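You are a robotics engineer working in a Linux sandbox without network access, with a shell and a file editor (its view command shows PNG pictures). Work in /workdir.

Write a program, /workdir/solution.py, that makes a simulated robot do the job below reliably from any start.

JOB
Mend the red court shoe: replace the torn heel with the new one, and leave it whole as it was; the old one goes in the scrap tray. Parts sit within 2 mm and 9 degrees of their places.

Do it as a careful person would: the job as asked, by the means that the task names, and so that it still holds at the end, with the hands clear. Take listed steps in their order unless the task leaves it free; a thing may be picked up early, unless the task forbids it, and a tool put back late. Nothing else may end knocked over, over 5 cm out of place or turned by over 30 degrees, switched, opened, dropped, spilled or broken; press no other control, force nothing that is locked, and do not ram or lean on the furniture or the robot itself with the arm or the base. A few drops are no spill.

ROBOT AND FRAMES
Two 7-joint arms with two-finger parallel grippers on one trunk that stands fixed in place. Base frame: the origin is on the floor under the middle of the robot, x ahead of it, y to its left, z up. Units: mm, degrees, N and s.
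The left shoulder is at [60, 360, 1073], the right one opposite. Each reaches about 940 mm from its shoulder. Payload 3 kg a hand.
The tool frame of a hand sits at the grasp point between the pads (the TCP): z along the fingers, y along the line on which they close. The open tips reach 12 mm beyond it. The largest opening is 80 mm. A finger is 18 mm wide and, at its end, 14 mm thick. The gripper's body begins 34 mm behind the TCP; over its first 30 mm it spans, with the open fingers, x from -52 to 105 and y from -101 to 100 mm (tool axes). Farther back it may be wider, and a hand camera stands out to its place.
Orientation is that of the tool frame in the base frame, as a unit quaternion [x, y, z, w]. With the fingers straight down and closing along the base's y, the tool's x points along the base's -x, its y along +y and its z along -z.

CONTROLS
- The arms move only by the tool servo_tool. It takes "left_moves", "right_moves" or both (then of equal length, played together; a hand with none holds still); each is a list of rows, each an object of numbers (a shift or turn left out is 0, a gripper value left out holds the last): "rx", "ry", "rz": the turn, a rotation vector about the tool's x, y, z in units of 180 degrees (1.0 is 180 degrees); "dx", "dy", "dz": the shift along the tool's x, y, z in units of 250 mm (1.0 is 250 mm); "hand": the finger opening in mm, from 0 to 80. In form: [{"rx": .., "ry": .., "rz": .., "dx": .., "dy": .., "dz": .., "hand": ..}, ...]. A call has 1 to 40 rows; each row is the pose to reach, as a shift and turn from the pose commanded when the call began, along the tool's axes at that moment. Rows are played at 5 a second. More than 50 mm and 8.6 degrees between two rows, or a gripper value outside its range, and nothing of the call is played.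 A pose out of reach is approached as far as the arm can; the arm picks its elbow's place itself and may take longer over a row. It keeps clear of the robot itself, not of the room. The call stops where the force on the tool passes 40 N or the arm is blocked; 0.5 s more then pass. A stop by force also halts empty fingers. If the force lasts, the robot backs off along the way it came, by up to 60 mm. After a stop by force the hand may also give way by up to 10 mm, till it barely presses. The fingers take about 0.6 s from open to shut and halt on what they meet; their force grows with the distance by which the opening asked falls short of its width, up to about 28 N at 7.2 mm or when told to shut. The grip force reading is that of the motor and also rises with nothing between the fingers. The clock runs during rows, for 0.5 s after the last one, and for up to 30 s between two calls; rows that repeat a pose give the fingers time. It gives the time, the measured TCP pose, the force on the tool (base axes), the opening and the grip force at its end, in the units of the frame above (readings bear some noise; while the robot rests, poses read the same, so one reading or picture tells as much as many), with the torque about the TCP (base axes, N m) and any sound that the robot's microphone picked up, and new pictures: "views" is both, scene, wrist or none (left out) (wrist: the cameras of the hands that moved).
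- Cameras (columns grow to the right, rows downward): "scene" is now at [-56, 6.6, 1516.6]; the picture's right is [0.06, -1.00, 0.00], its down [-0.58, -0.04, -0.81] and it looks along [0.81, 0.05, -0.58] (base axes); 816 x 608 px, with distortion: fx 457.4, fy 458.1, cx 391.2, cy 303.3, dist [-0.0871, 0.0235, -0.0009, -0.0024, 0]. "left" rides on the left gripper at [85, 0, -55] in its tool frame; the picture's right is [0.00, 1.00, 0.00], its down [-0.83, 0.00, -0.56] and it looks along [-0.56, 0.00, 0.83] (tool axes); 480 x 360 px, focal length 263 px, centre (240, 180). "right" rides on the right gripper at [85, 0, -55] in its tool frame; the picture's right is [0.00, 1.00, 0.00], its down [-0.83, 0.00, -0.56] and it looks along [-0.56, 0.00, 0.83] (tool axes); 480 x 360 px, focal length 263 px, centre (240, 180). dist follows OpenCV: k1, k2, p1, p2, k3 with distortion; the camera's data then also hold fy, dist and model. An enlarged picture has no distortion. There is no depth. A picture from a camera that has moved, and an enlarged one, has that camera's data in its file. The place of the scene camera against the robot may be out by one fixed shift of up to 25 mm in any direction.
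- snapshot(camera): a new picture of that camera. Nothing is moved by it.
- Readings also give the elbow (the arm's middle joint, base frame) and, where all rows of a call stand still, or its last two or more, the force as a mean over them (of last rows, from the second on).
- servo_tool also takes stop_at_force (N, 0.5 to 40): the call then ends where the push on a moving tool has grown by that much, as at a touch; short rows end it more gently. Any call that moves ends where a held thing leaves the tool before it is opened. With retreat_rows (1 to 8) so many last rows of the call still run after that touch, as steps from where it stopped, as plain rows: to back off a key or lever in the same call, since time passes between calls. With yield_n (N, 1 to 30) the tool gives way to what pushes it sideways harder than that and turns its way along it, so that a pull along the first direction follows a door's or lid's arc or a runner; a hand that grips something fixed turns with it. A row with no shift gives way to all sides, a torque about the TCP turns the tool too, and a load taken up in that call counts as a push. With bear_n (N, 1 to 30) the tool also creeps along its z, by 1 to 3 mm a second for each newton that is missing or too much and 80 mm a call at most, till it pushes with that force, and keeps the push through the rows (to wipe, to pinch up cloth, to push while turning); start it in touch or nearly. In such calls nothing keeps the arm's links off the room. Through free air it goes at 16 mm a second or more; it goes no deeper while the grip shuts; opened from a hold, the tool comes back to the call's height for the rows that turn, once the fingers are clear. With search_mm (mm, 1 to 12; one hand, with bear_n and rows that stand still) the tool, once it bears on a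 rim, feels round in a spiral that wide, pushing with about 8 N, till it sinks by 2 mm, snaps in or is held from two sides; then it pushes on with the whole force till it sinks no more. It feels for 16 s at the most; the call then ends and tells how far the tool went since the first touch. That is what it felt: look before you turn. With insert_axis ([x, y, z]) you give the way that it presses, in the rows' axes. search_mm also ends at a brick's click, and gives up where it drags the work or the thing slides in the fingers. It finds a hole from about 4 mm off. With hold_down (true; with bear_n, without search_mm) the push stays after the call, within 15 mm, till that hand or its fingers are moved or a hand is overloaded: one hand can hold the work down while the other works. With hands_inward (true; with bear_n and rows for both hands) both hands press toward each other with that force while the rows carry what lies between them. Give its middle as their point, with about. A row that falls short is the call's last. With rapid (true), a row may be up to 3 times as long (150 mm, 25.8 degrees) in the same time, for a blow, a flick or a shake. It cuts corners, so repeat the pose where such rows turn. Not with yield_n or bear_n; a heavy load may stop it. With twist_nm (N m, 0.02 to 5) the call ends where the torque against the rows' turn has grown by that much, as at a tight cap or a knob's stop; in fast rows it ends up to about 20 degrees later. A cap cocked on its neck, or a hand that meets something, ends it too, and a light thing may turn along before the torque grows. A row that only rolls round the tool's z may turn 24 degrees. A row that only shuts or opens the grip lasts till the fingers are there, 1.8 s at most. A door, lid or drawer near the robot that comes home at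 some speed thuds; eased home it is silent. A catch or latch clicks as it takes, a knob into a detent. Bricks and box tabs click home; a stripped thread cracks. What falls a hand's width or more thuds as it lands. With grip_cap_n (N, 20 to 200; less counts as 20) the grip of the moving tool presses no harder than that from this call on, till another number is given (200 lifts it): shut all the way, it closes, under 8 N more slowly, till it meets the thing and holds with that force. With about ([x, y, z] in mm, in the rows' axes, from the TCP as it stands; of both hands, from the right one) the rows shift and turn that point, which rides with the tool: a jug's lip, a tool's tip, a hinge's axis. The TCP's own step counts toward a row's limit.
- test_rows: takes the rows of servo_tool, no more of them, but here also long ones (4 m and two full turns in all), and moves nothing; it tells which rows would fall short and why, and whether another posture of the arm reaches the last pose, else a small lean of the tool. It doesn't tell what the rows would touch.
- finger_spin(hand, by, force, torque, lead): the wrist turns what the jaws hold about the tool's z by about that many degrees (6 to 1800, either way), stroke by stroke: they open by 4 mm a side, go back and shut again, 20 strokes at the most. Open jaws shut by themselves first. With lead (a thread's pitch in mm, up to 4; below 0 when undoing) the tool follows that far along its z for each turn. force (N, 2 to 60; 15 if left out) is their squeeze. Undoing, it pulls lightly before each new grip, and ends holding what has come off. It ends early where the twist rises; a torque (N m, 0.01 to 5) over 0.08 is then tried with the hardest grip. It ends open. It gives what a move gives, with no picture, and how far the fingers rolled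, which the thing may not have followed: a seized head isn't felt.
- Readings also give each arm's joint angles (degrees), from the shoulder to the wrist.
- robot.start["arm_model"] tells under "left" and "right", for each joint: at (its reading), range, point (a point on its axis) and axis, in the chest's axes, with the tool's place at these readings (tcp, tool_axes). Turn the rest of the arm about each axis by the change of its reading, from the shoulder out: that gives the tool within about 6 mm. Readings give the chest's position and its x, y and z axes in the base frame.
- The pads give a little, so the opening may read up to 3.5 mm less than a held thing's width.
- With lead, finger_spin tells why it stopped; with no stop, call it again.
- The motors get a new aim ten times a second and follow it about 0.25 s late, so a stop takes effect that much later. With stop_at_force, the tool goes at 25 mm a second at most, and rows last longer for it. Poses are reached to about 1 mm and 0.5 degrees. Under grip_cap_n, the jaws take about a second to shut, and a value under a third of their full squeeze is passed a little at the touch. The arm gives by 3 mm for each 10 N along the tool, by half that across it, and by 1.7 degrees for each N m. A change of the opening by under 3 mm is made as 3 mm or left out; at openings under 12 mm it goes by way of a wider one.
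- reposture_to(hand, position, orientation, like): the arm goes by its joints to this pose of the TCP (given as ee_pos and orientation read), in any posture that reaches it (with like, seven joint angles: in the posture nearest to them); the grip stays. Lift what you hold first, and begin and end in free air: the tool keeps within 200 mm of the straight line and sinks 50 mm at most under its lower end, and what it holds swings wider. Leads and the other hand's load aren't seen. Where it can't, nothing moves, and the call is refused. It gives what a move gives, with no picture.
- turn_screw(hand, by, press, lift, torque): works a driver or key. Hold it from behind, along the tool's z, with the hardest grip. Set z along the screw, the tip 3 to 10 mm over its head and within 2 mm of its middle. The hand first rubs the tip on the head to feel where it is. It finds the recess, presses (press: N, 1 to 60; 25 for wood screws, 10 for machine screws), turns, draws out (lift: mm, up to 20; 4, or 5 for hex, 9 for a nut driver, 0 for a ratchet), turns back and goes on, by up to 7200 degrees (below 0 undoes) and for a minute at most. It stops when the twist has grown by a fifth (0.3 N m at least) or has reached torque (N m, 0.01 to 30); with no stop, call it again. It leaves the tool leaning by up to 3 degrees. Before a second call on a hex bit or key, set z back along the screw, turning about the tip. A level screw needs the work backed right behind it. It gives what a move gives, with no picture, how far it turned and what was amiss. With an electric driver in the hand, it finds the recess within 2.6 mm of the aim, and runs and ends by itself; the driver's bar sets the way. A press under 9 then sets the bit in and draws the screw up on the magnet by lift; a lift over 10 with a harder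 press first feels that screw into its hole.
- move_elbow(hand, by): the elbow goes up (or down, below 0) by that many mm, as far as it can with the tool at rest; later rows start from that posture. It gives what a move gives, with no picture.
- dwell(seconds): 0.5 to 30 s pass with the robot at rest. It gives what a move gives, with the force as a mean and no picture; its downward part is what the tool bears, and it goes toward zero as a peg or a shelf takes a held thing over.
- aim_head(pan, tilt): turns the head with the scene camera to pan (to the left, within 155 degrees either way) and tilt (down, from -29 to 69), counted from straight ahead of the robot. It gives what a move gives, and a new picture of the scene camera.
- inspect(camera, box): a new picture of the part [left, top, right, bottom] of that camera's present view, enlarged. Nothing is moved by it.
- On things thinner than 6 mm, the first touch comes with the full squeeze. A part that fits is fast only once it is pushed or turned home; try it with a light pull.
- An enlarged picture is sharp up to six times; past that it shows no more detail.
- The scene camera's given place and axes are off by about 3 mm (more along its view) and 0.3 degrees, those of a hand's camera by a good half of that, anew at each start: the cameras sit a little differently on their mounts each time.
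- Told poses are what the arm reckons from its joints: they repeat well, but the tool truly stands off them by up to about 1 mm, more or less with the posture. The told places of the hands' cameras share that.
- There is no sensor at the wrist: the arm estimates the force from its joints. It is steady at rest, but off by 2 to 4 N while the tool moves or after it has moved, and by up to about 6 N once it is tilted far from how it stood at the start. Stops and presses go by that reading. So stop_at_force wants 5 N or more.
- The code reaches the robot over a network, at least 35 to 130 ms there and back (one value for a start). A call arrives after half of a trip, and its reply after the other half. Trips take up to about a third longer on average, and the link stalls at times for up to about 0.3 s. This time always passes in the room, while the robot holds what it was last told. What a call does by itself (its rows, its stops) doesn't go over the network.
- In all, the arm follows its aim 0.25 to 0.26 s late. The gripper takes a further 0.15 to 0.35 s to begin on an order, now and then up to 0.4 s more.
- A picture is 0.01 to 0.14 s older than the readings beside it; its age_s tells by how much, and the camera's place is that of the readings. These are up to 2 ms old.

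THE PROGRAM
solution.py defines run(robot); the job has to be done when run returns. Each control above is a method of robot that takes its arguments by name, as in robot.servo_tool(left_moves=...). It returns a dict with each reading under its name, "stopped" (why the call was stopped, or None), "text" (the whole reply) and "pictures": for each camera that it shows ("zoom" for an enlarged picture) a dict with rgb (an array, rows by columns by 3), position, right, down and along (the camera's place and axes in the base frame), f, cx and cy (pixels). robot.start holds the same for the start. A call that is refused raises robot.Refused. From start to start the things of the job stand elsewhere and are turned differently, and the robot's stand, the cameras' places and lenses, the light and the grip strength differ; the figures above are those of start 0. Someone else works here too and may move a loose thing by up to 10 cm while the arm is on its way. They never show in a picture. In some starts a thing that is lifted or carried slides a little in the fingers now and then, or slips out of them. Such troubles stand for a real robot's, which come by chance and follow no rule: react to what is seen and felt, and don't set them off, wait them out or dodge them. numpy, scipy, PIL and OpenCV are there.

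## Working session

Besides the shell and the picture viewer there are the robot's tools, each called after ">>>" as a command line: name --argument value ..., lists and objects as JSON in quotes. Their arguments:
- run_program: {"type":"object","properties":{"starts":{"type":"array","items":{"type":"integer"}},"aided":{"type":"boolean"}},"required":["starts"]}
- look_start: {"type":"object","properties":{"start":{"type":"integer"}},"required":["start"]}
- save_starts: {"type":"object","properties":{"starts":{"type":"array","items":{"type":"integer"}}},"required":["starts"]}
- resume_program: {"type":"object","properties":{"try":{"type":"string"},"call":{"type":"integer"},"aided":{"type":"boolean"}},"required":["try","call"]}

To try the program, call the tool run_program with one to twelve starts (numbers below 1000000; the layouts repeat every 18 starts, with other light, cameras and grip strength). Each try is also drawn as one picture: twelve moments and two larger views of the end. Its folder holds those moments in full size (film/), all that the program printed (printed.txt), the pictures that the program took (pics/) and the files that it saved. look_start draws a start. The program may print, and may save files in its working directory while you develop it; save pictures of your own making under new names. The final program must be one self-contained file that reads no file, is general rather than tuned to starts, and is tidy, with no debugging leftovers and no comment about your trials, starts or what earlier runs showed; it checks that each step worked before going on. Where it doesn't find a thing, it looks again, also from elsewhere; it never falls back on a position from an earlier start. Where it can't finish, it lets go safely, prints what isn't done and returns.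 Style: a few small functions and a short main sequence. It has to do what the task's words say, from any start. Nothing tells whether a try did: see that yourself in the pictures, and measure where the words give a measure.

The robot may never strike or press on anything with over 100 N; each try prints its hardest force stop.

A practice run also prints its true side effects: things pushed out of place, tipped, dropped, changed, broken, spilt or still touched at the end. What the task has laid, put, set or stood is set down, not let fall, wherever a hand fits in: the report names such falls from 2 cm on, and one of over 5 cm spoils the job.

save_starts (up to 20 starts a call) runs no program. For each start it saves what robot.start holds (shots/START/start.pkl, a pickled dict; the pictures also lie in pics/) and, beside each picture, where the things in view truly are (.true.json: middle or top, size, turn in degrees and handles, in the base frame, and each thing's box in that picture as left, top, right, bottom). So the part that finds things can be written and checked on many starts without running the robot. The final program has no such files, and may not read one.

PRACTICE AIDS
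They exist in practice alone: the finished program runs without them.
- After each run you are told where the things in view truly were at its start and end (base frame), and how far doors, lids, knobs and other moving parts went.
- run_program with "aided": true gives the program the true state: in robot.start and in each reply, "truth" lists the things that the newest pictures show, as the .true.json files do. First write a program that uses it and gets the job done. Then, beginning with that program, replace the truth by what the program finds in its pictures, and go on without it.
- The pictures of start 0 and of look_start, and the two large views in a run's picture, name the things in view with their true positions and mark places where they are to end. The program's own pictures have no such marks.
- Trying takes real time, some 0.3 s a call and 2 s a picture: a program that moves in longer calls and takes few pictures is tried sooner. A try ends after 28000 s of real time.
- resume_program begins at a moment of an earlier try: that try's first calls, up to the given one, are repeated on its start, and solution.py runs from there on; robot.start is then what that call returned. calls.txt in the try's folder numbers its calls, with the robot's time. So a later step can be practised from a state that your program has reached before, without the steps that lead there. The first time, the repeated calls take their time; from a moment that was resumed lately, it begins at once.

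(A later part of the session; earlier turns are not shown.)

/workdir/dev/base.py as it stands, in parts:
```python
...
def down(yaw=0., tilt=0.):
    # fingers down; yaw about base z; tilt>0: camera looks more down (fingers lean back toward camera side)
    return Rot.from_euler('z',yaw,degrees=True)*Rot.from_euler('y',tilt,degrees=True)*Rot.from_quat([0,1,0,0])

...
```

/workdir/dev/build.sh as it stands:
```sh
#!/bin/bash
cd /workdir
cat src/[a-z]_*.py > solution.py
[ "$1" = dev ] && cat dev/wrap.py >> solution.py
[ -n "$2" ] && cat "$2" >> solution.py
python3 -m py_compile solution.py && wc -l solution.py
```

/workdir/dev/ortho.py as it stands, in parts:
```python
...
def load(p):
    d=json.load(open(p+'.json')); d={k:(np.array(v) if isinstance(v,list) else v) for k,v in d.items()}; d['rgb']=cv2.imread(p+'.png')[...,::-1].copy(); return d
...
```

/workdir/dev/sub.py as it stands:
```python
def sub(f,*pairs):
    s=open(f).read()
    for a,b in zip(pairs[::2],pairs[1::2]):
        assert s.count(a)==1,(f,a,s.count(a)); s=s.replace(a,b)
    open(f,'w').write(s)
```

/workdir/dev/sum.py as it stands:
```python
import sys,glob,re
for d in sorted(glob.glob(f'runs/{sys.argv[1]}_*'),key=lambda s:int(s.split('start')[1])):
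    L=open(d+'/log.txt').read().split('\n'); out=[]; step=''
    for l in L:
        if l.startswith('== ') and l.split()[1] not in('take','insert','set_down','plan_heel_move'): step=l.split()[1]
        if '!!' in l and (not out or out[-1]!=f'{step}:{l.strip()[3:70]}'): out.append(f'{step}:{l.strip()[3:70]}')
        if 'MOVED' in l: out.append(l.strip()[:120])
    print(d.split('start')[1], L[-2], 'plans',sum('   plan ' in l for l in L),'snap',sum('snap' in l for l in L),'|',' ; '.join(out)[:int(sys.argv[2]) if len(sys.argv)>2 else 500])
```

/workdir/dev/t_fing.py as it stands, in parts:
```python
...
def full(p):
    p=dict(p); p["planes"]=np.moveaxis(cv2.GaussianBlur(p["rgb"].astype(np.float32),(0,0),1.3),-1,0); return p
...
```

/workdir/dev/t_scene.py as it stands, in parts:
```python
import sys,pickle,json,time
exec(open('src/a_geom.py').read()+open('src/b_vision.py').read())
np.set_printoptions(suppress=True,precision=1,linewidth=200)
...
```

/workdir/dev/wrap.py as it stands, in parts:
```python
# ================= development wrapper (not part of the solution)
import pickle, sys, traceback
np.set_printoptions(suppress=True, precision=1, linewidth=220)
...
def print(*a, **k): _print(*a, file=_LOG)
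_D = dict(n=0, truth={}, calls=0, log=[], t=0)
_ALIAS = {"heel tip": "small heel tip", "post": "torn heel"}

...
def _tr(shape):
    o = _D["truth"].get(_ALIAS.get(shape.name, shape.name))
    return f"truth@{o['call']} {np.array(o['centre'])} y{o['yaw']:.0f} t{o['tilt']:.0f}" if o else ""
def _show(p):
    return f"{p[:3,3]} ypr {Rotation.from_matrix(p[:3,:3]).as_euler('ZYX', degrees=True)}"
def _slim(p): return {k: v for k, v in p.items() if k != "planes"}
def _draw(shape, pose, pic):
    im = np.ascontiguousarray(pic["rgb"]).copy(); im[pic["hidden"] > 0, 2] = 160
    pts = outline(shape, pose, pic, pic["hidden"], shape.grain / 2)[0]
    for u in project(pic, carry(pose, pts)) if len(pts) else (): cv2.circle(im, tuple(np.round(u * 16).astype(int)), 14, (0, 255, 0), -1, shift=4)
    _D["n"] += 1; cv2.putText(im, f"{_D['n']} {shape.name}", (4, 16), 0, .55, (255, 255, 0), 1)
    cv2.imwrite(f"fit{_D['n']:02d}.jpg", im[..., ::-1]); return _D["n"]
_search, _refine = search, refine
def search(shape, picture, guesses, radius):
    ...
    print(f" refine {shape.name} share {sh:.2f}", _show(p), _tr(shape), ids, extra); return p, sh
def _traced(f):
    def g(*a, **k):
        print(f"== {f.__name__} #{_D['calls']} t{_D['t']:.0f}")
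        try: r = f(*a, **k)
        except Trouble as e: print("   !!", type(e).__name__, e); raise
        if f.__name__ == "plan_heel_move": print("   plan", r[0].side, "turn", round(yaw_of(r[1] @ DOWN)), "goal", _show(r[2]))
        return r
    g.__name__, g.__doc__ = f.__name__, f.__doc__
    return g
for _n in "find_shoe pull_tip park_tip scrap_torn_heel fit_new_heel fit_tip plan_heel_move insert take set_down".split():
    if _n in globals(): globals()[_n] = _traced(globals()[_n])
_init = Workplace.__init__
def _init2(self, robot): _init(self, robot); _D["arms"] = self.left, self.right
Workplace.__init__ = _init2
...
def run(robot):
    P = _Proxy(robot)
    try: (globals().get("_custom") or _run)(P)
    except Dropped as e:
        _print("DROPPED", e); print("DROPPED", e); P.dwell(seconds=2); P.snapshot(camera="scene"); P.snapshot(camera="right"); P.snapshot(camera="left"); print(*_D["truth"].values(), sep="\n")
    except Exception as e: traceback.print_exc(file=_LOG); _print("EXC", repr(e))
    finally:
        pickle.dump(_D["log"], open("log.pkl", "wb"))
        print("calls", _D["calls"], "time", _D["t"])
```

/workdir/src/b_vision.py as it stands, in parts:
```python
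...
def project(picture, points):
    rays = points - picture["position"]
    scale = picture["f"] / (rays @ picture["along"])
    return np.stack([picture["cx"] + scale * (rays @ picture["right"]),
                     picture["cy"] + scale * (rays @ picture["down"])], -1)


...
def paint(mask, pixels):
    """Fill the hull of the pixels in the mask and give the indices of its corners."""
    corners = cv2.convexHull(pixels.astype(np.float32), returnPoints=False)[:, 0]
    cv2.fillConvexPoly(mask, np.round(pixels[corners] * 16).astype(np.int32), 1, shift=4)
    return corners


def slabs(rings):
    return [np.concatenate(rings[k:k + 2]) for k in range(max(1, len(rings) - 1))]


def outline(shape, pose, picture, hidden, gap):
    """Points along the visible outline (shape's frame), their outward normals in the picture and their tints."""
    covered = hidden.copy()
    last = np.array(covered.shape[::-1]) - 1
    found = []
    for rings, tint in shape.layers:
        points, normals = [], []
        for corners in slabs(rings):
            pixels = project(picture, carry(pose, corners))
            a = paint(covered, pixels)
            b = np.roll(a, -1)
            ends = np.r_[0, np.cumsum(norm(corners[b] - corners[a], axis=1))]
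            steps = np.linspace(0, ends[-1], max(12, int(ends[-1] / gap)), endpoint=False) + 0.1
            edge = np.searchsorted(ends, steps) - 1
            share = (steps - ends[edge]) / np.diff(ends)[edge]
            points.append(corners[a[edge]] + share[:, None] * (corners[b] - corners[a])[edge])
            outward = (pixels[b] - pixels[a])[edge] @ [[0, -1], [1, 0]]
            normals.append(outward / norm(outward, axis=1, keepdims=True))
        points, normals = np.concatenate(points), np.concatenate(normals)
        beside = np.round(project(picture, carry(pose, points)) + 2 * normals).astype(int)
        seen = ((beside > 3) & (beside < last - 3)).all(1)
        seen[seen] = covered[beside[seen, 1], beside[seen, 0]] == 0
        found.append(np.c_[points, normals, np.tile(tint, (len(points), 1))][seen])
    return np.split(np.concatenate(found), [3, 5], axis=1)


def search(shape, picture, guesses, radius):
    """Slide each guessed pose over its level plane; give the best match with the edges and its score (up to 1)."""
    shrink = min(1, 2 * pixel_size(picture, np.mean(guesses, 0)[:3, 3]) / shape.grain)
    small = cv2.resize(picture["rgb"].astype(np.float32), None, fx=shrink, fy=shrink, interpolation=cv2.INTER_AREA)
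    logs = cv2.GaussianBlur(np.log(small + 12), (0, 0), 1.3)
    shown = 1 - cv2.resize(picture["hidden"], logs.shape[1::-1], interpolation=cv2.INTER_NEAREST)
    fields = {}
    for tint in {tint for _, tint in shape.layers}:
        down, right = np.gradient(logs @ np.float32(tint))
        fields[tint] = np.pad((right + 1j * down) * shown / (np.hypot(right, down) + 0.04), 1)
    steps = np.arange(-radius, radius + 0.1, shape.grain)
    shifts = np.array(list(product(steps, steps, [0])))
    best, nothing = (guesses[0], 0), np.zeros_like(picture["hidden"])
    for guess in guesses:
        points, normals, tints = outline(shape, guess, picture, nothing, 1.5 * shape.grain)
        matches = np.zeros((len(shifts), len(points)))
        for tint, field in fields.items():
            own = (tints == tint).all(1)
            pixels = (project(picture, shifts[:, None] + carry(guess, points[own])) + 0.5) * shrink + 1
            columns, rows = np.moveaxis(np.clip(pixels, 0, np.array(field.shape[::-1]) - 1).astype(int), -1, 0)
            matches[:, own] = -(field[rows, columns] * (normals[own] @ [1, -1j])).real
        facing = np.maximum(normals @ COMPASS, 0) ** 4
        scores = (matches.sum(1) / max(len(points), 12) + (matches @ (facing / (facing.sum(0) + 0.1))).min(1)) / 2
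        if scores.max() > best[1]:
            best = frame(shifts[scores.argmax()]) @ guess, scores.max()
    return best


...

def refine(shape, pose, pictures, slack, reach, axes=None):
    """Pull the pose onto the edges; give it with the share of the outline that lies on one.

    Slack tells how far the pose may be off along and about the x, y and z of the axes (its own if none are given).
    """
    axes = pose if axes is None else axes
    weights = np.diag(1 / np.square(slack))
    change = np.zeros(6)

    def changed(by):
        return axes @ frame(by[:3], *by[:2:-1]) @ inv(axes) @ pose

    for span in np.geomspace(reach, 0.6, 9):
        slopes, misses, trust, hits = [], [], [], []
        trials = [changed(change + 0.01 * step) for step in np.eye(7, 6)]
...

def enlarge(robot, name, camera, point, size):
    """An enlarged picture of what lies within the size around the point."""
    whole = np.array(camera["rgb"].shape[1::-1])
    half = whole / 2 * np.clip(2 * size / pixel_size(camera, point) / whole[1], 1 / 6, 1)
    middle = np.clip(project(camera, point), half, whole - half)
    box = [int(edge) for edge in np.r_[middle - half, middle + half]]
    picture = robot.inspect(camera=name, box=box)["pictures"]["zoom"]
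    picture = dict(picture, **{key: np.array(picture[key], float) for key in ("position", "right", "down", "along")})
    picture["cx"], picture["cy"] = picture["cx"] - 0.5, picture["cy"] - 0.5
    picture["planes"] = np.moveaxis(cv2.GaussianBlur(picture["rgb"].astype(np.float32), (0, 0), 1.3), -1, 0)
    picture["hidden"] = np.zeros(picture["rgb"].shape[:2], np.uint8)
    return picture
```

View /workdir/pics/m.png

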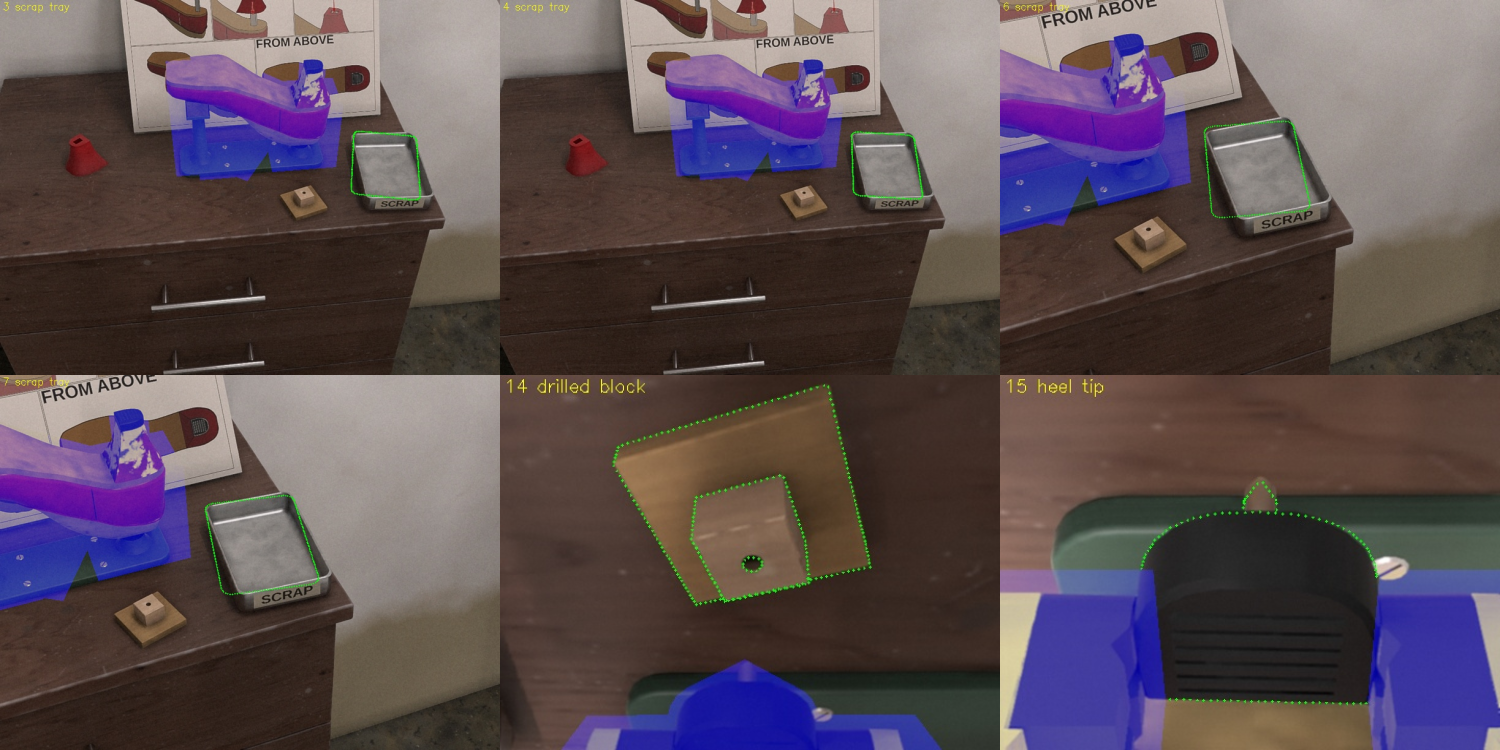

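```bash
cd /workdir && cp -r src dev/src_v1 && cat > src/a_geom.py <<'E'
"""Replace the torn heel of the court shoe.

One hand holds the shoe down while the other pulls the heel tip and parks it in the drilled block.
The torn heel goes into the scrap tray, the new one goes over the post, and the tip is clicked in again.
Things are found by matching the outlines of their shapes with the edges in the pictures.
Poses are 4 x 4 matrices in the base frame; lengths are in mm, angles in degrees.
"""
from itertools import product

import cv2
import numpy as np
from numpy.linalg import inv, norm
from scipy.ndimage import map_coordinates
from scipy.spatial.transform import Rotation


class Trouble(Exception):
    """The job cannot go on."""


class Setback(Trouble):
    """Something is not as it was taken to be: look again and repeat the step."""


# ---------------------------------------------------------------- poses

ALL_ROUND = range(0, 360, 15)


def frame(at=(0, 0, 0), yaw=0, pitch=0, roll=0):
    pose = np.eye(4)
    pose[:3, :3] = Rotation.from_euler("ZYX", [yaw, pitch, roll], degrees=True).as_matrix()
    pose[:3, 3] = at
    return pose


def carry(pose, points):
    return np.asarray(points, float) @ pose[:3, :3].T + pose[:3, 3]


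def shifted(pose, by):
    return np.c_[pose[:, :3], pose[:, 3] + np.r_[by, 0]]


def lifted(pose, height):
    return shifted(pose, (0, 0, height))


def yaw_of(pose, axis=0):
    return np.degrees(np.arctan2(pose[1, axis], pose[0, axis]))


def tilt_of(pose):
    return np.degrees(np.arccos(np.clip(pose[2, 2], -1, 1)))


def apart(one, other):
    """The distance and the angle between two poses."""
    step = inv(one) @ other
    return norm(step[:3, 3]), np.degrees(Rotation.from_matrix(step[:3, :3]).magnitude())


def near(one, other, distance, angle=180):
    return all(np.less_equal(apart(one, other), (distance, angle)))


# ---------------------------------------------------------------- shapes

def oblong(length, width, z, x=0, y=0):
    return np.array([(x + a * length / 2, y + b * width / 2, z) for a, b in ((1, 1), (-1, 1), (-1, -1), (1, -1))])


def rounded(length, width, radius, z, x=0):
    corners = oblong(length - 2 * radius, width - 2 * radius, z, x)
    turns = np.radians(np.add.outer([0, 90, 180, 270], [0, 30, 60, 90])).ravel()
    return corners.repeat(4, 0) + radius * np.c_[np.cos(turns), np.sin(turns), 0 * turns]


def disc(diameter, z, x=0):
    turns = np.arange(16) * np.pi / 8
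    return (x, 0, z) + diameter / 2 * np.c_[np.cos(turns), np.sin(turns), 0 * turns]


def dee(front, back, half, z):
    """The section of a heel: flat towards +x, round at the back."""
    turns = np.linspace(-np.pi / 2, np.pi / 2, 15)
    x = back + 0.72 * (front - back) * (1 - np.abs(np.cos(turns)) ** 0.77)
    y = half * np.sign(turns) * np.abs(np.sin(turns)) ** 0.77
    return np.c_[np.r_[x, front, front], np.r_[y, half, -half], np.full(17, z)]


def flare(depth):
    wide = 15 * (depth / HEEL_HEIGHT) ** 1.7
    return dee(13.3 + 1.05 * wide, -12.6 - wide, 13 + wide, -depth)


def box(low, high, **turn):
    return frame(**turn), low, high


class Shape:
    """How a thing looks, how it may lie, where it is held and what the hands keep clear of.

    Its layers are listed from the top down. A layer is a stack of rings and a tint: the weights of red,
    green and blue by which it outshines what lies around it. Searches go in steps of the grain.
    Rests are the tilts at which it can lie, each with the height of its lowest point over the bench.
    """

    def __init__(self, name, layers, grain, boxes=(), rests=((0, 0),), handle=None, width=None):
        self.name, self.layers, self.grain, self.boxes = name, layers, grain, boxes
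        self.rests, self.handle, self.width = rests, handle, width
        self.corners = np.concatenate([ring for rings, _ in layers for ring in rings])
        self.middle = (self.corners.min(0) + self.corners.max(0)) / 2
        self.size = norm(self.corners - self.middle, axis=1).max() + 4

    def resting(self, pose, point):
        """The pose, shifted so that the thing rests over the point."""
        return shifted(pose, point - np.r_[carry(pose, self.middle)[:2], carry(pose, self.corners)[:, 2].min()])


RED, GREEN, BLACK, LIGHT = (1, -1, 0), (-1.5, 1.5, 0), (-0.6, -0.4, 0), (0.3, 0.3, 0.4)
WOOD, PALE, GREY, DULL, UNSEEN = (0.6, 0.6, 0), (0, 0, 1), (-3, 0, 3), (-1, 0, 0), (0, 0, 0)

BENCH = 850        # rough height of a bench: close looks give the real one
SEAT_HEIGHT = 157  # from the bench to the heel's top; the seat is the frame there, with x towards the toe
HEEL_HEIGHT, TRAY_HEIGHT, HEAD_HEIGHT, PIN_LENGTH = 46, 28, 8.3, 12

HEEL_RINGS = [flare(depth) for depth in np.linspace(0, HEEL_HEIGHT, 7)]
HEAD_RINGS = [dee(13.2, -12.7, 13, 0), dee(13.2, -12.7, 13, 7.3), dee(12.4, -11.9, 12.2, HEAD_HEIGHT)]
PIN_RINGS = [disc(3.8, 0), disc(3.8, 2.5 - PIN_LENGTH), disc(0.8, -PIN_LENGTH)]
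HOLLOW = ([oblong(12.7, 8.7, 0)], DULL)
HEEL_BUILD = dict(grain=3, boxes=[box((-28, -28, -HEEL_HEIGHT), (29, 28, 0))], rests=((0, 0), (108, 0)),
                  handle=(0, 0, -4.5), width=29)

HEEL = Shape("new heel", [HOLLOW, (HEEL_RINGS, RED)], **HEEL_BUILD)
TORN = Shape("torn heel", [HOLLOW, (HEEL_RINGS, (1.5, -0.5, 0))], **HEEL_BUILD)
TIP = Shape("heel tip", [(HEAD_RINGS, BLACK), (PIN_RINGS, LIGHT)], 2,
            rests=((0, 12), (43, 0), (180, 0), (90, 0)), handle=(0, 0, 5), width=25)
HEAD = Shape("heel tip's head", [(HEAD_RINGS, BLACK)], 1.5)
BORE = Shape("post's bore", [([disc(4.1, -1)], BLACK)], 0.4)
BLOCK = Shape("drilled block", [([disc(4.6, 0)], BLACK),
                                ([oblong(20.5, 20.5, 0), oblong(22, 22, -1), oblong(22, 22, -16)], PALE),
                                ([oblong(51.3, 51.3, -16), oblong(51.3, 51.3, -24)], WOOD)], 3,
              [box((-26, -26, -24), (26, 26, -16)), box((-13, -13, -16), (13, 13, HEAD_HEIGHT))])
TRAY = Shape("scrap tray", [([rounded(150, 100, 10, 0)], GREY), ([oblong(140, 90, -TRAY_HEIGHT)], UNSEEN)], 5,
             [box((far - 5, -wide, -TRAY_HEIGHT), (far, wide, 0), yaw=yaw)
              for far, wide, yaw in ((75, 50, 0), (50, 75, 90), (75, 50, 180), (50, 75, 270))])
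LEAFLET = Shape("leaflet", [([oblong(420, 0, 0), oblong(420, 0, 265, y=-124)], PALE)], 5,
                [box((-210, -80, 0), (210, 0, 295), roll=25)])
STAND = Shape("shoe stand", [([disc(22, -60, 168), disc(22, -149, 168)], GREEN),
                             ([rounded(224, 74, 14, z, 90.5) for z in (-149, -SEAT_HEIGHT)], GREEN)], 5,
              [box((-16, -16, -50), (16, 16, 9)), box((-42, -37, -SEAT_HEIGHT), (60, 37, -40)),
               box((-110, -42, -140), (0, 42, 0), at=(126, 0, 9), pitch=-30),
               box((120, -43, -SEAT_HEIGHT), (175, 43, 11)), box((175, -30, -SEAT_HEIGHT), (211, 30, 11))])
PADS = Shape("finger pads", [([oblong(19, 8.5, z, y=y) for z in (-4.9, 9)], BLACK) for y in (-44.7, 44.7)], 1.5)

E
python3 - <<'E'
exec(open('dev/sub.py').read())
sub('src/b_vision.py','''    found = []
    for rings, tint in shape.layers:
''','''    found = []
    for rings, tint in shape.layers[::1 if carry(inv(pose), picture["position"])[2] > 0 else -1]:
''','seen = ((beside > 3) & (beside < last - 3)).all(1)','seen = ((beside > 3) & (beside < last - 3)).all(1) & any(tint)',
'''def slabs(rings):
    return [np.concatenate(rings[k:k + 2]) for k in range(max(1, len(rings) - 1))]
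''','''def hide(picture, pose, corners):
    """Mark what lies behind the corners as out of sight."""
    paint(picture["hidden"], project(picture, carry(pose, corners)))
''','''        for corners in slabs(rings):
''','''        for k in range(max(1, len(rings) - 1)):
            corners = np.concatenate(rings[k:k + 2])
''','best = frame(shifts[scores.argmax()]) @ guess, scores.max()','best = shifted(guess, shifts[scores.argmax()]), scores.max()',
'''def refine(shape, pose, pictures, slack, reach, axes=None):''','''def refine(shape, pose, pictures, slack, reach, axes):''',
'''x, y and z of the axes (its own if none are given).''','''x, y and z of the axes.''','''    axes = pose if axes is None else axes
''','',
'''def enlarge(''','''def match(shape, pictures, groups, radius):
    """The pose that suits the pictures best, starting from each group of guesses, and its merit (up to 1)."""
    best = groups[0][0], 0
    for guesses in groups:
        pose, score = search(shape, pictures[0], guesses, radius)
        height = 5 if len(pictures) > 1 else 0.01
        tilt = 10 if 5 < tilt_of(pose) < 175 else 0.01
        pose, share = refine(shape, pose, pictures, (15, 15, height, tilt, tilt, 10), 2 * shape.grain + 2,
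                             frame(pose[:3, 3]))
        if score * share > best[1]:
            best = pose, score * share
        if best[1] > 0.65:
            break
    return best


def enlarge(''')
E
cat > src/c_arm.py <<'E'


# ---------------------------------------------------------------- arms

DOWN = frame(pitch=180)  # fingers straight down, the hand's camera on the -x side
FINGERTIP, CAMERA = 12.3, (85, 0, -55)
HOVER = 45


def grip_at(point, turn=0, lean=12):
    """The tool's pose with the fingertips at the point, leaning towards its camera."""
    return frame(point, turn, -lean) @ DOWN @ frame((0, 0, -FINGERTIP))


def lean_of(grip):
    return np.degrees(np.arctan2(-grip[2, 0], -grip[2, 2]))


def lattice(low, high):
    return np.array(list(product(*(np.linspace(a, b, int((b - a) / 18) + 2) for a, b in zip(low, high)))))


HAND = np.concatenate([lattice((-32, -102, -100), (32, 102, -34)), lattice((-52, -30, -100), (-32, 30, -45)),
                       lattice((65, -22, -80), (105, 22, -35)), lattice((-52, -52, -280), (52, 52, -100))])
FINGERS = np.concatenate([lattice((-9, -40, -10), (9, 40, FINGERTIP)), lattice((-12, -55, -34), (12, 55, -20))])


class Arm:
    def __init__(self, robot, side):
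        self.robot, self.side = robot, side
        self.sign = 1 if side == "left" else -1
        self.shoulder = np.array([60, 360 * self.sign, 1073])
        self.rest = grip_at((450, 380 * self.sign, 1180))
        self.mount = np.array(CAMERA, float)
        self.load = self.in_hand = None
        self.read(robot.start)
        self.first_pose, self.first_picture = self.pose, robot.start["pictures"][side]

    def read(self, reply):
        self.pose = frame(reply[self.side + "_ee_pos"])
        self.pose[:3, :3] = Rotation.from_quat(reply[self.side + "_orientation"]).as_matrix()
        self.width = reply[self.side + "_grip_width"]
        self.heard = reply["text"].partition("heard:")[2].partition("\n")[0]

    def wrist_turn(self, pose):
        """The hand's yaw at the middle of the wrist's range, and the pose's yaw counted from there."""
        out = pose[:3, 3] - self.shoulder
        middle = np.degrees(np.arctan2(out[1], out[0])) - 45 * self.sign
        return middle, (yaw_of(pose @ DOWN) - middle + 180) % 360 - 180

    def spare_reach(self, pose):
        x, y, z = (self.shoulder - pose[:3, 3]) @ pose[:3, :3]
        return min(712 - np.hypot(np.hypot(x, y) - 88, z + 207), 158 - abs(self.wrist_turn(pose)[1]))

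    def line(self, start, end, step):
        """Poses from start to end, turning the way round that the wrist can go."""
        ends = []
        for pose in start, end:
            _, pitch, roll = Rotation.from_matrix((pose @ DOWN)[:3, :3]).as_euler("ZYX", degrees=True)
            ends.append(np.r_[pose[:3, 3], sum(self.wrist_turn(pose)), pitch, roll])
        way = np.abs(ends[1] - ends[0])
        count = int(max(norm(way[:3]) / step, way[3:].sum() / 7)) + 1
        return [frame(at[:3], *at[3:]) @ DOWN for at in np.linspace(*ends, count + 1)[1:]]

    def play(self, poses, opening=None, **options):
        """Play the poses as rows; tell whether the robot stopped on the way."""
        for first in range(0, len(poses), 36):
            rows = []
            for pose in poses[first:first + 36]:
                step = inv(self.pose) @ pose
                values = np.r_[step[:3, 3] / 250, Rotation.from_matrix(step[:3, :3]).as_rotvec() / np.pi]
                rows.append(dict(zip(("dx", "dy", "dz", "rx", "ry", "rz"), values.tolist())))
                if opening is not None:
                    rows[-1]["hand"] = opening
            try:
                reply = self.robot.servo_tool(**{self.side + "_moves": rows + rows[-1:]}, **options)
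            except self.robot.Refused as refusal:
                raise Setback(f"the {self.side} arm cannot follow its way: {refusal}") from None
            self.read(reply)
            if self.load and not self.holds(self.load):
                lost, self.load = self.load, None
                raise Setback(f"the {lost.name} slipped out of the {self.side} hand")
            if reply["stopped"]:
                return True
        return False

    def move(self, *goals, step=30, opening=None):
        """Go through free air."""
        poses = [pose for start, end in zip((self.pose,) + goals, goals) for pose in self.line(start, end, step)]
        if self.play(poses, opening) or not near(self.pose, goals[-1], 8, 5):
            raise Setback(f"the {self.side} arm did not reach its goal")

    def rise(self, height, step=10):
        """Shift the aim straight up or down, also against a load."""
        if self.play(self.line(self.pose, lifted(self.pose, height), step)):
            raise Setback(f"the {self.side} arm was stopped")

    def feel(self, goal, force=6, step=2):
        """Go slowly towards the goal; tell whether something was met."""
        return self.play(self.line(self.pose, goal, step), stop_at_force=force)

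    def fingers(self, opening):
        self.play([self.pose] * 4, opening)

    def holds(self, part):
        return part.width / 2 < self.width < part.width + 20

    def aim_for(self, goal):
        """The tool's pose that brings the held part to the goal."""
        return goal @ inv(self.in_hand)

    def look(self, point, size):
        """An enlarged picture from the hand's camera."""
        camera = dict(self.first_picture, position=carry(self.pose, self.mount))
        for axis in "right", "down", "along":
            camera[axis] = (self.pose @ inv(self.first_pose))[:3, :3] @ camera[axis]
        return dict(enlarge(self.robot, self.side, camera, point, size), position=camera["position"])

    def look_past(self, point, size, load=True):
        """The same, with the fingers and their load marked as hiding the view."""
        picture = self.look(point, size)
        for side in -1, 1:
            y = side * (self.width / 2 + 7.5)
            hide(picture, self.pose, np.r_[oblong(21, 17, FINGERTIP, y=y), oblong(24, 32, -34, y=y + 7.5 * side)])
        if load and self.load:
            hide(picture, self.pose @ self.in_hand, 1.1 * self.load.corners)
        return picture

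    def calibrate(self):
        """Measure where the hand's camera sits from its view of the open fingers."""
        self.move(self.rest, opening=80)
        picture = self.look(self.pose[:3, 3], PADS.size)
        seen, share = refine(PADS, self.pose, [picture], (3, 3, 3, 0.01, 0.01, 0.01), 7, self.pose)
        if share > 0.5:
            self.mount -= carry(inv(self.pose), seen[:3, 3])

    def check_grip(self):
        """Measure how the held part sits in the fingers now."""
        pose = self.pose @ self.in_hand
        picture = self.look_past(carry(pose, self.load.middle), self.load.size + 3, load=False)
        found, share = refine(self.load, pose, [picture], (0.3, 1.5, 3, 1, 1, 5), 5, self.pose)
E
cat > src/d_shop.py <<'E'


# ---------------------------------------------------------------- the workplace

LEAST_ROOM, AMPLE_ROOM = 4, 14


class Workplace:
    """The two arms, and what is known of the things on the bench."""

    def __init__(self, robot):
        self.robot = robot
        self.arms = self.left, self.right = Arm(robot, "left"), Arm(robot, "right")
        self.scene_error = np.zeros(3)
        self.places = {}
        self.handled = None

    @property
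    def seat(self):
        return self.places[STAND]

    @property
    def bench(self):
        return self.seat[2, 3] - SEAT_HEIGHT

    def on_bench(self, along, before):
        return carry(self.seat, (along, before, -SEAT_HEIGHT))

    def holder(self):
        return next((arm for arm in self.arms if arm.load), None)

    def clearance(self, points):
        """How far the points are from the things on the bench, other than the part being handled."""
        least = np.inf
        for shape, place in self.places.items():
            for pose, low, high in shape.boxes if shape is not self.handled else ():
                local = carry(inv(place @ pose), points)
                out = np.maximum(low - local, local - high)
                least = min(least, (norm(np.maximum(out, 0), axis=1) + np.minimum(out.max(1), 0)).min())
        return least

    def room(self, arm, pose, fingers=True):
        """The margin that an arm has at a pose, against obstacles and the end of its reach."""
        hand = carry(pose, HAND)
        room = min(arm.spare_reach(pose) + 12, arm.spare_reach(lifted(pose, 70)) + 12, hand[:, 2].min() - self.bench)
        if room < -20:
            return room
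        return min(room, self.clearance(hand), self.clearance(carry(pose, FINGERS)) + 6 if fingers else np.inf)

    def raised(self, pose):
        """The pose, lifted as far as the hand needs to be clear."""
        while self.clearance(carry(pose, np.r_[HAND, FINGERS])) < LEAST_ROOM:
            pose = lifted(pose, 15)
        return pose

    def travel(self, arm, goal, opening=None):
        """Go to the goal over the lowest level that is clear."""
        points = np.r_[HAND, FINGERS, carry(arm.in_hand, arm.load.corners) if arm.load else FINGERS]
        lowest = min(arm.pose[2, 3], goal[2, 3])
        for level in np.arange(lowest, max(lowest + 1, self.seat[2, 3] + 120), 10):
            start, end = (lifted(pose, max(0, level - pose[2, 3])) for pose in (arm.pose, goal))
            way = [carry(pose, points) for pose in [start] + arm.line(start, end, 20)]
            gaps = [min(self.clearance(there), there[:, 2].min() - self.bench) for there in way]
            if min(gaps) >= np.clip(min(gaps[0], gaps[-1]), LEAST_ROOM, AMPLE_ROOM):
                break
        arm.move(start, end, goal, opening=opening)

    def withdraw(self, but=None):
        for arm in self.arms:
            if arm is not but and not near(arm.pose, arm.rest, 10, 10):
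                self.travel(arm, arm.rest)

    def overview(self, point, size):
        """Turn the head to the point and enlarge what lies around it."""
        x, y, z = point - self.robot.start["pictures"]["scene"]["position"]
        reply = self.robot.aim_head(pan=np.degrees(np.arctan2(y, x)), tilt=np.degrees(np.arctan2(-z, np.hypot(x, y))))
        picture = enlarge(self.robot, "scene", reply["pictures"]["scene"], point, size)
        picture["position"] -= self.scene_error
        return picture

    def views(self):
        """Pictures of the bench: first from the head, then from the hands."""
        self.withdraw()
        for along, size in (100, 280), (-60, 170), (160, 170), (380, 200):
            yield self.overview(self.on_bench(along, 70), size), along, size
        for arm, along in (self.right, -100), (self.right, 60), (self.left, 220), (self.left, 380):
            self.withdraw(but=arm)
            self.travel(arm, grip_at(self.on_bench(along, 150) + (0, 0, 280)))
            yield arm.look_past(self.on_bench(along, 60), 150), along, 100

    def guesses(self, shape, points, turns=ALL_ROUND):
        """The ways in which a thing may lie over the points of the bench, grouped by tilt."""
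        return [[shape.resting(frame(yaw=turn, pitch=tilt) @ frame(yaw=roll), np.r_[point[:2], self.bench + height])
                 for point, turn, roll in product(points, turns, (0, 90, 180, 270) if tilt % 180 else (0,))]
                for tilt, height in shape.rests]

    def survey(self, *shapes):
        """Look for things on the bench, past the shoe and the other heel, till all are seen well."""
        merits = dict.fromkeys(shapes, 0.12)
        for picture, along, size in self.views():
            for pose, low, high in STAND.boxes:
                hide(picture, self.seat @ pose, list(product(*zip(low, high))))
            for heel in {HEEL, TORN} & set(self.places) - set(shapes):
                hide(picture, self.places[heel], 1.1 * heel.corners)
            tiles = [self.on_bench(along + x, 55) for x in np.arange(-1, 1.1, 1 if size < 250 else 0.67) * size]
            for shape in [shape for shape in shapes if merits[shape] < 0.3]:
                pose, merit = match(shape, [picture], self.guesses(shape, tiles), 100)
                if merit > merits[shape]:
                    self.places[shape], merits[shape] = pose, merit
            if min(merits.values()) >= 0.3:
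                break

    def place_of(self, shape):
        if shape not in self.places:
            self.survey(shape)
        if shape not in self.places:
            raise Trouble(f"the {shape.name} is not to be seen")
        return self.places[shape]

    def measure(self, arm, shape, groups, hover, radius):
        """A thing's pose from two close looks, the second from the hover pose; None if it is not there."""
        self.withdraw(but=arm)
        asides = [self.raised(lifted(hover, 20) @ frame((0, side, 0))) for side in (50, -50)]
        pictures = []
        for pose in max(asides, key=lambda aside: min(arm.spare_reach(aside), 0) - aside[2, 3]), self.raised(hover):
            self.travel(arm, pose)
            pictures.append(arm.look_past(carry(groups[0][0], shape.middle), shape.size + radius))
        pose, merit = match(shape, pictures, groups, radius)
        return pose if merit > 0.2 else None

    def locate(self, arm, shape, hover):
        """Measure how a thing lies on the bench; if it has gone, forget its place."""
        was = self.places[shape]
        groups = self.guesses(shape, [carry(was, shape.middle)], range(0, 360, 10))
        self.places[shape] = self.measure(arm, shape, groups, hover, 30)
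        if self.places[shape] is None:
            del self.places[shape]
            raise Setback(f"the {shape.name} is not where it was")
        return self.places[shape]
E
cat > src/e_job.py <<'E'


# ---------------------------------------------------------------- handling

LEANS = 12, 21, -10, -30, -50
NUDGES = (0, 0), (1.5, 0), (-1.5, 0), (0, 1.3), (0, -1.3), (3, 0), (-3, 0)
SOLE_PRESS = frame((100, -4, 4), 180, roll=40) @ grip_at((0, 0, 0), lean=10)


def grip_on(part, pose, turn=0, lean=12):
    """A grip on the part's handle, in the part's frame, as deep as what lies under it allows."""
    handle = carry(pose, part.handle)
    floor = carry(pose, HEAD.corners if part is TIP else part.corners)[:, 2].min()
    depth = (handle[2] - floor - 1 - 9 * abs(np.sin(np.radians(lean)))) / np.cos(np.radians(lean))
    heading = yaw_of(pose, 2 if 20 < tilt_of(pose) < 160 else 0)
    return inv(pose) @ grip_at(handle, heading + turn, lean) @ frame((0, 0, min(8, depth)))


def askew(grip):
    """Zero for fingers that close square to the part's sides."""
    return 1 - np.abs(grip[:2, 1]).max()


def across(grip, low, high):
    """Whether the fingers close across the part's axis, with a lean against it between low and high."""
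    return abs(grip[2, 1]) < 0.15 and low < lean_of(grip) < high


def close_on(arm, part, pose, grip):
    """Come down around a part and close the fingers on it."""
    grasp = pose @ grip
    arm.move(lifted(grasp, 22), opening=2 * part.width)
    arm.feel(grasp)
    if near(arm.pose, grasp, 3):
        arm.fingers(0)
        if arm.holds(part):
            off_middle = carry(inv(arm.pose) @ pose, part.handle)[1]
            arm.load, arm.in_hand = part, shifted(inv(arm.pose) @ pose, (0, -off_middle, 0))
            return
        arm.fingers(2 * part.width)
    arm.rise(HOVER)
    raise Setback(f"the fingers did not get hold of the {part.name}")


def let_go(arm):
    part, arm.load = arm.load, None
    arm.fingers(max(2 * part.width, arm.width + 16))
    arm.rise(HOVER, 15)


def placings(arm, points, leans):
    """The poses in which the held part can be put on the points, with the hand at these leans."""
    return [arm.load.resting(grip_at((0, 0, 0), turn, lean) @ arm.in_hand, point)
            for point, turn, lean in product(points, ALL_ROUND, leans)]


def best_goal(work, arm, goals, merit=lambda goal: AMPLE_ROOM):
    """The nearest of the goals for the held part that leave room for the hand and have merit."""
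    def worth(goal):
        room = min(work.room(arm, arm.aim_for(goal)), AMPLE_ROOM)
        return (room if room < LEAST_ROOM else min(room, merit(goal))) - sum(apart(arm.pose, arm.aim_for(goal))) / 150

    goal = max(goals, key=worth)
    if work.room(arm, arm.aim_for(goal)) < 0:
        raise Trouble(f"there is no room to put the {arm.load.name} down")
    return goal


def set_down(work, arm, goal):
    """Carry the held part to the goal, lower it till it stands, and let it go."""
    work.travel(arm, lifted(arm.aim_for(goal), 30))
    work.places[arm.load] = goal
    if not arm.feel(lifted(arm.aim_for(goal), -15)):
        raise Setback(f"nothing bears the {arm.load.name}")
    let_go(arm)


def put_aside(work, arm, leans, **merit):
    """Set the held part down on a free spot of the bench."""
    others = [(carry(pose, shape.middle), shape.size) for shape, pose in work.places.items()
              if shape not in (STAND, LEAFLET, arm.load)]
    spots = [work.on_bench(along, 120) for along in range(-20, 300, 30)] + [work.on_bench(320, 70)]
    spots = [spot for spot in spots if all(norm(spot - middle) > size + 45 for middle, size in others)]
    set_down(work, arm, best_goal(work, arm, placings(arm, spots, leans), **merit))


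def fetch(work, part, suits):
    """Lift a part off the bench with an arm and grip that suit, and give the arm.

    Where none of these has room, the part is put on a better spot instead.
    """
    def room(option, pose):
        return work.room(option[0], pose @ option[1])

    def worth(option):
        return min(room(option, was), AMPLE_ROOM) - 40 * askew(option[1]) - abs(lean_of(was @ option[1]) - 12) / 20

    work.handled, was = part, work.place_of(part)
    options = [(arm, grip_on(part, was, turn, lean)) for arm, turn, lean in product(work.arms[::-1], ALL_ROUND, LEANS)]
    wanted = [option for option in options if suits(*option)]
    direct = [option for option in wanted if room(option, was) >= LEAST_ROOM]
    arm, grip = max(direct or [option for option in options if abs(option[1][2, 1]) < 0.6], key=worth)
    pose = work.locate(arm, part, lifted(was @ grip, HOVER))
    if not near(pose, was, 8, 8):
        raise Setback(f"the {part.name} lies otherwise than it seemed")
    if not wanted or room((arm, grip), pose) < 0:
        raise Trouble(f"there is no room for a hand at the {part.name}")
    close_on(arm, part, pose, grip)
    arm.rise(HOVER)
    if direct:
        return arm
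    put_aside(work, arm, [lean_of(arm.pose)], merit=lambda goal: max(room(option, goal) for option in wanted))
    raise Setback(f"the {part.name} is hard to get at")


def stand_up(work, part):
    """Turn a part that lies on its side till it tips onto its foot."""
    arm = fetch(work, part, lambda arm, grip: across(grip, -100, 70))
    leans = [lean for lean in (-65, -55, -45, 20, 33) if abs(lean - lean_of(inv(arm.in_hand))) < 42]
    put_aside(work, arm, leans, merit=lambda goal: AMPLE_ROOM - tilt_of(goal) / 10)
    raise Setback(f"the {part.name} keeps falling over")


def insert(work, arm, goal, depth, rest):
    """Lower the held part onto or into its counterpart, till at most the rest of the depth is left."""
    work.places[arm.load] = goal
    for nudge in NUDGES:
        arm.check_grip()
        aim = shifted(arm.aim_for(goal), frame(yaw=yaw_of(arm.pose))[:3, :2] @ nudge)
        arm.move(lifted(aim, depth + 10))
        arm.move(lifted(aim, depth + 5))
        if arm.feel(lifted(aim, -8), 5, 1.5) and abs(arm.pose[2, 3] - aim[2, 3]) < rest:
            return aim
        arm.move(lifted(aim, depth + 25), step=5)
    part = arm.load
    put_aside(work, arm, [lean_of(arm.pose)])
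    raise Setback(f"the {part.name} does not go into its place")


def fetch_for_seat(work, part):
    """Take an upright part squarely, so that the hand has room at the shoe; give the arm and the seat as it sees it."""
    arm = work.holder() or fetch(work, part, lambda arm, grip: askew(grip) < 0.01 and across(grip, 10, 23)
                                 and work.room(arm, work.seat @ grip, fingers=False) >= AMPLE_ROOM)
    hover = lifted(arm.aim_for(work.seat), 40 - part.corners[:, 2].min())
    bore = work.measure(arm, BORE, [[work.seat]], hover, 7)
    if bore is None:
        raise Setback("the post is not to be seen")
    return arm, shifted(work.seat, np.r_[(bore - work.seat)[:2, 3], 0])


def tip_on_shoe(work, radius=6):
    """The pose of the tip if it sticks in the heel, home or not."""
    hover = lifted(work.seat @ grip_at((0, 0, 0)), HOVER + 10)
    return work.measure(work.right, HEAD, [[work.seat], [lifted(work.seat, 8)]], hover, radius)


# ---------------------------------------------------------------- the job

def find_stand(work):
    """find the shoe's stand"""
    for arm in work.arms:
        arm.calibrate()
    for side in 0, 300, -300:
        picture = work.overview(np.array([700, side, BENCH + 50]), 300)
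        guesses = [frame((x, side + y, BENCH + SEAT_HEIGHT), yaw)
                   for x, y, yaw in product((600, 800), (-200, 0, 200), range(0, 360, 10))]
        seat, merit = match(STAND, [picture], [guesses], 100)
        if merit > 0.2:
            work.places[STAND] = seat
            guesses = [seat @ frame((along, -80, -SEAT_HEIGHT)) for along in range(0, 200, 50)]
            work.places[LEAFLET] = match(LEAFLET, [picture], [guesses], 30)[0]
            return work.survey(BLOCK, TRAY, HEEL)
    raise Trouble("the stand is not to be seen")


def find_seat(work):
    """find the shoe's heel"""
    seat = tip_on_shoe(work, 45)
    if seat is None:
        raise Setback("the heel tip is not to be seen")
    work.scene_error = (work.seat - seat)[:3, 3]
    work.places = {shape: shifted(pose, -work.scene_error) for shape, pose in work.places.items()}
    seat = tip_on_shoe(work)
    if seat is None:
        raise Setback("the heel tip is not to be seen")
    work.places[STAND] = work.places[TIP] = seat


def pull_tip(work):
    """pull the tip out of the torn heel"""
    left, right = work.arms
    tip = work.places.pop(TIP) if TIP in work.places else None if right.load else tip_on_shoe(work)
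    if tip is None:
        return
    press = work.seat @ SOLE_PRESS
    work.travel(left, lifted(press, 50), opening=0)
    left.move(lifted(press, 15))
    try:
        if not left.feel(lifted(press, -15)):
            raise Setback("the left hand did not meet the sole")
        left.rise(-12, 2)
        close_on(right, TIP, tip, grip_on(TIP, tip))
        right.rise(30, 2)
    finally:
        left.rise(60)


def park_tip(work):
    """park the tip in the drilled block"""
    right = work.right
    if not right.load:
        if tilt_of(work.place_of(TIP)) > 135:
            raise Trouble("pin up")
        if tilt_of(work.place_of(TIP)) > 65:
            stand_up(work, TIP)
        fetch(work, TIP, lambda arm, grip: arm is right and across(grip, -45, 23))
    block = work.place_of(BLOCK)
    goal = best_goal(work, right, [frame(block[:3, 3], turn) for turn in ALL_ROUND])
    block = work.locate(right, BLOCK, lifted(right.aim_for(goal), HOVER))
    insert(work, right, frame(block[:3, 3], yaw_of(goal)), PIN_LENGTH, 4)
    let_go(right)


def scrap_torn_heel(work):
    """put the torn heel into the scrap tray"""
    right, work.handled = work.right, TORN
    work.place_of(TRAY)
    if not right.load:
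        grip = grip_on(TORN, work.seat)
        work.travel(right, lifted(work.seat @ grip, HOVER), opening=2 * TORN.width)
        close_on(right, TORN, work.seat, grip)
        right.rise(HEEL_HEIGHT + 20, 6)
    goal = best_goal(work, right, placings(right, [carry(work.places[TRAY], (0, 0, 4 - TRAY_HEIGHT))], [12]))
    tray = work.locate(right, TRAY, lifted(right.aim_for(goal), HOVER + 40))
    set_down(work, right, TORN.resting(goal, carry(tray, (0, 0, 4 - TRAY_HEIGHT))))


def fit_new_heel(work):
    """put the new heel over the post"""
    if not work.holder() and tilt_of(work.place_of(HEEL)) > 60:
        stand_up(work, HEEL)
    arm, seat = fetch_for_seat(work, HEEL)
    insert(work, arm, seat, HEEL_HEIGHT, 3)
    let_go(arm)
    del work.places[HEEL]


def fit_tip(work):
    """click the tip into the new heel"""
    if not work.holder() and tilt_of(work.place_of(TIP)) > 20:
        park_tip(work)
    arm, seat = fetch_for_seat(work, TIP)
    aim = insert(work, arm, seat, PIN_LENGTH, 10.3)
    arm.feel(lifted(aim, -18), 20, 1)
    let_go(arm)
    tip_on_shoe(work)


def persist(work, step):
    """Repeat a step till it ends without a setback."""
    for _ in range(9):
        try:
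            return step(work)
        except Setback:
            pass
    step(work)


def run(robot):
    work = Workplace(robot)
    for step in find_stand, find_seat, pull_tip, park_tip, scrap_torn_heel, fit_new_heel, fit_tip:
        persist(work, step)
    work.withdraw()
E
python3 - <<'E'
exec(open('dev/sub.py').read())
s=open('dev/wrap.py').read()
s=s.replace('_ALIAS = {"heel tip": "small heel tip", "post": "torn heel"}','_ALIAS = {"heel tip": "small heel tip", "heel tip\'s head": "small heel tip"}')
i=s.index('_search, _refine = search, refine'); j=s.index('def _traced')
s=s[:i]+'''_match, _refine = match, refine
_IN = [0]
def _name(shape): return [k for k, v in globals().items() if v is shape][0]
def match(shape, pictures, groups, radius):
    _IN[0] = 1; t0 = time.process_time(); p, m = _match(shape, pictures, groups, radius); _IN[0] = 0
    _D["log"].append(("match", _name(shape), [_slim(q) for q in pictures], groups, radius, p, m, dict(_D["truth"])))
    print(f" match {shape.name} r{radius} merit {m:.2f} {time.process_time() - t0:.0f}s", _show(p), "mid", carry(p, shape.middle), _tr(shape), [_draw(shape, p, q) for q in pictures]); return p, m
def refine(shape, pose, pictures, slack, reach, axes):
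    p, sh = _refine(shape, pose, pictures, slack, reach, axes)
    if not _IN[0]:
        _D["log"].append(("refine", _name(shape), [_slim(q) for q in pictures], pose, slack, reach, axes, p, sh, dict(_D["truth"])))
        print(f" refine {shape.name} share {sh:.2f}", f"in tool {(inv(axes) @ pose)[:3,3]} -> {(inv(axes) @ p)[:3,3]} rot", np.degrees(Rotation.from_matrix((inv(axes) @ p @ inv(pose) @ axes)[:3, :3]).as_rotvec()), [_draw(shape, p, q) for q in pictures])
    return p, sh
'''+s[j:]
s=s.replace('import pickle, sys, traceback','import pickle, sys, time, traceback')
s=s.replace('''        if f.__name__ == "plan_heel_move": print("   plan", r[0].side, "turn", round(yaw_of(r[1] @ DOWN)), "goal", _show(r[2]))\n''','')
s=s.replace('''        print(f"== {f.__name__} #{_D['calls']} t{_D['t']:.0f}")''','''        print(f"== {f.__name__} #{_D['calls']} t{_D['t']:.0f}", *([a[0].side, "turn", round(yaw_of(a[3] @ DOWN)), "lean", round(lean_of(a[3])), "world", round(yaw_of(a[2] @ a[3] @ DOWN)), round(lean_of(a[2] @ a[3]))] if f.__name__ == "close_on" else [_show(a[2])] if f.__name__ == "set_down" else []))''')
s=s.replace('except Trouble as e: print("   !!", type(e).__name__, e); raise','''except Trouble as e:
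            if not hasattr(e, "_seen"): e._seen = 1; print("   !!", type(e).__name__, e)
            raise''')
s=s.replace('"find_shoe pull_tip park_tip scrap_torn_heel fit_new_heel fit_tip plan_heel_move insert take set_down"','"find_stand find_seat pull_tip park_tip scrap_torn_heel fit_new_heel fit_tip insert close_on set_down stand_up turn_over"')
i=s.index('    except Dropped as e:'); j=s.index('    except Exception as e')
s=s[:i]+s[j:]
s=s.replace('_D["arms"] = self.left, self.right','_D["arms"] = self.left, self.right; _D["work"] = self')
open('dev/wrap.py','w').write(s)
s=open('dev/sum.py').read().replace("('take','insert','set_down','plan_heel_move')","('close_on','insert','set_down')").replace("'plans',sum('   plan ' in l for l in L)","'picks',sum('== close_on' in l for l in L),'pokes',sum(' g5 ' in l and 'stopped' in l for l in L)")
open('dev/sum.py','w').write(s)
E
dev/build.sh dev
```

```text
974 solution.py
```

>>> run_program --starts '[22]' --aided true

```text
start 22: the program ran to its end; ended at 1231 s after 224 calls; force stops 0; side effects: re tip is still touched; picture: runs/019_start22/film.png
truly, at the start (base frame, mm): new heel middle [676.0, 137.0, 873.0], turned -27.0 degrees; small heel tip middle [711.0, -176.0, 1006.0], turned 90.0 degrees; torn heel middle [711.0, -176.0, 984.0], turned 90.0 degrees; scrap tray top [702.0, -279.0, 854.0], turned -86.0 degrees; red court shoe middle [712.0, -85.0, 945.0], turned 90.0 degrees; drilled block middle [606.0, -144.0, 862.0], turned -67.0 degrees
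truly, at the end (base frame, mm): new heel middle [710.0, -176.0, 984.0], turned 90.0 degrees; small heel tip middle [761.0, -342.0, 904.0], turned 79.0 degrees; torn heel middle [702.0, -281.0, 877.0], turned 60.0 degrees; scrap tray top [702.0, -279.0, 854.0], turned -86.0 degrees; scrap tray middle [702.0, -279.0, 864.0], turned -86.0 degrees; drilled block middle [605.0, -145.0, 862.0], turned -67.0 degrees; red court shoe middle [712.0, -85.0, 945.0], turned 90.0 degrees; leaflet middle [899.0, -102.0, 983.0], turned -90.0 degrees; top stock chest drawer middle [705.0, 0.0, 723.0], slid to 0.0 (shut 0.0, open 343.0)
truly, parts that move: top stock chest drawer slides from 0 (shut) to 343 (open) mm: 0 at the start, 0 to 0 on the way, 0 at the end; second stock chest drawer slides from 0 (shut) to 343 (open) mm: 0 at the start, 0 to 0 on the way, 0 at the end
EXC Setback('the heel tip is not where it was')
```

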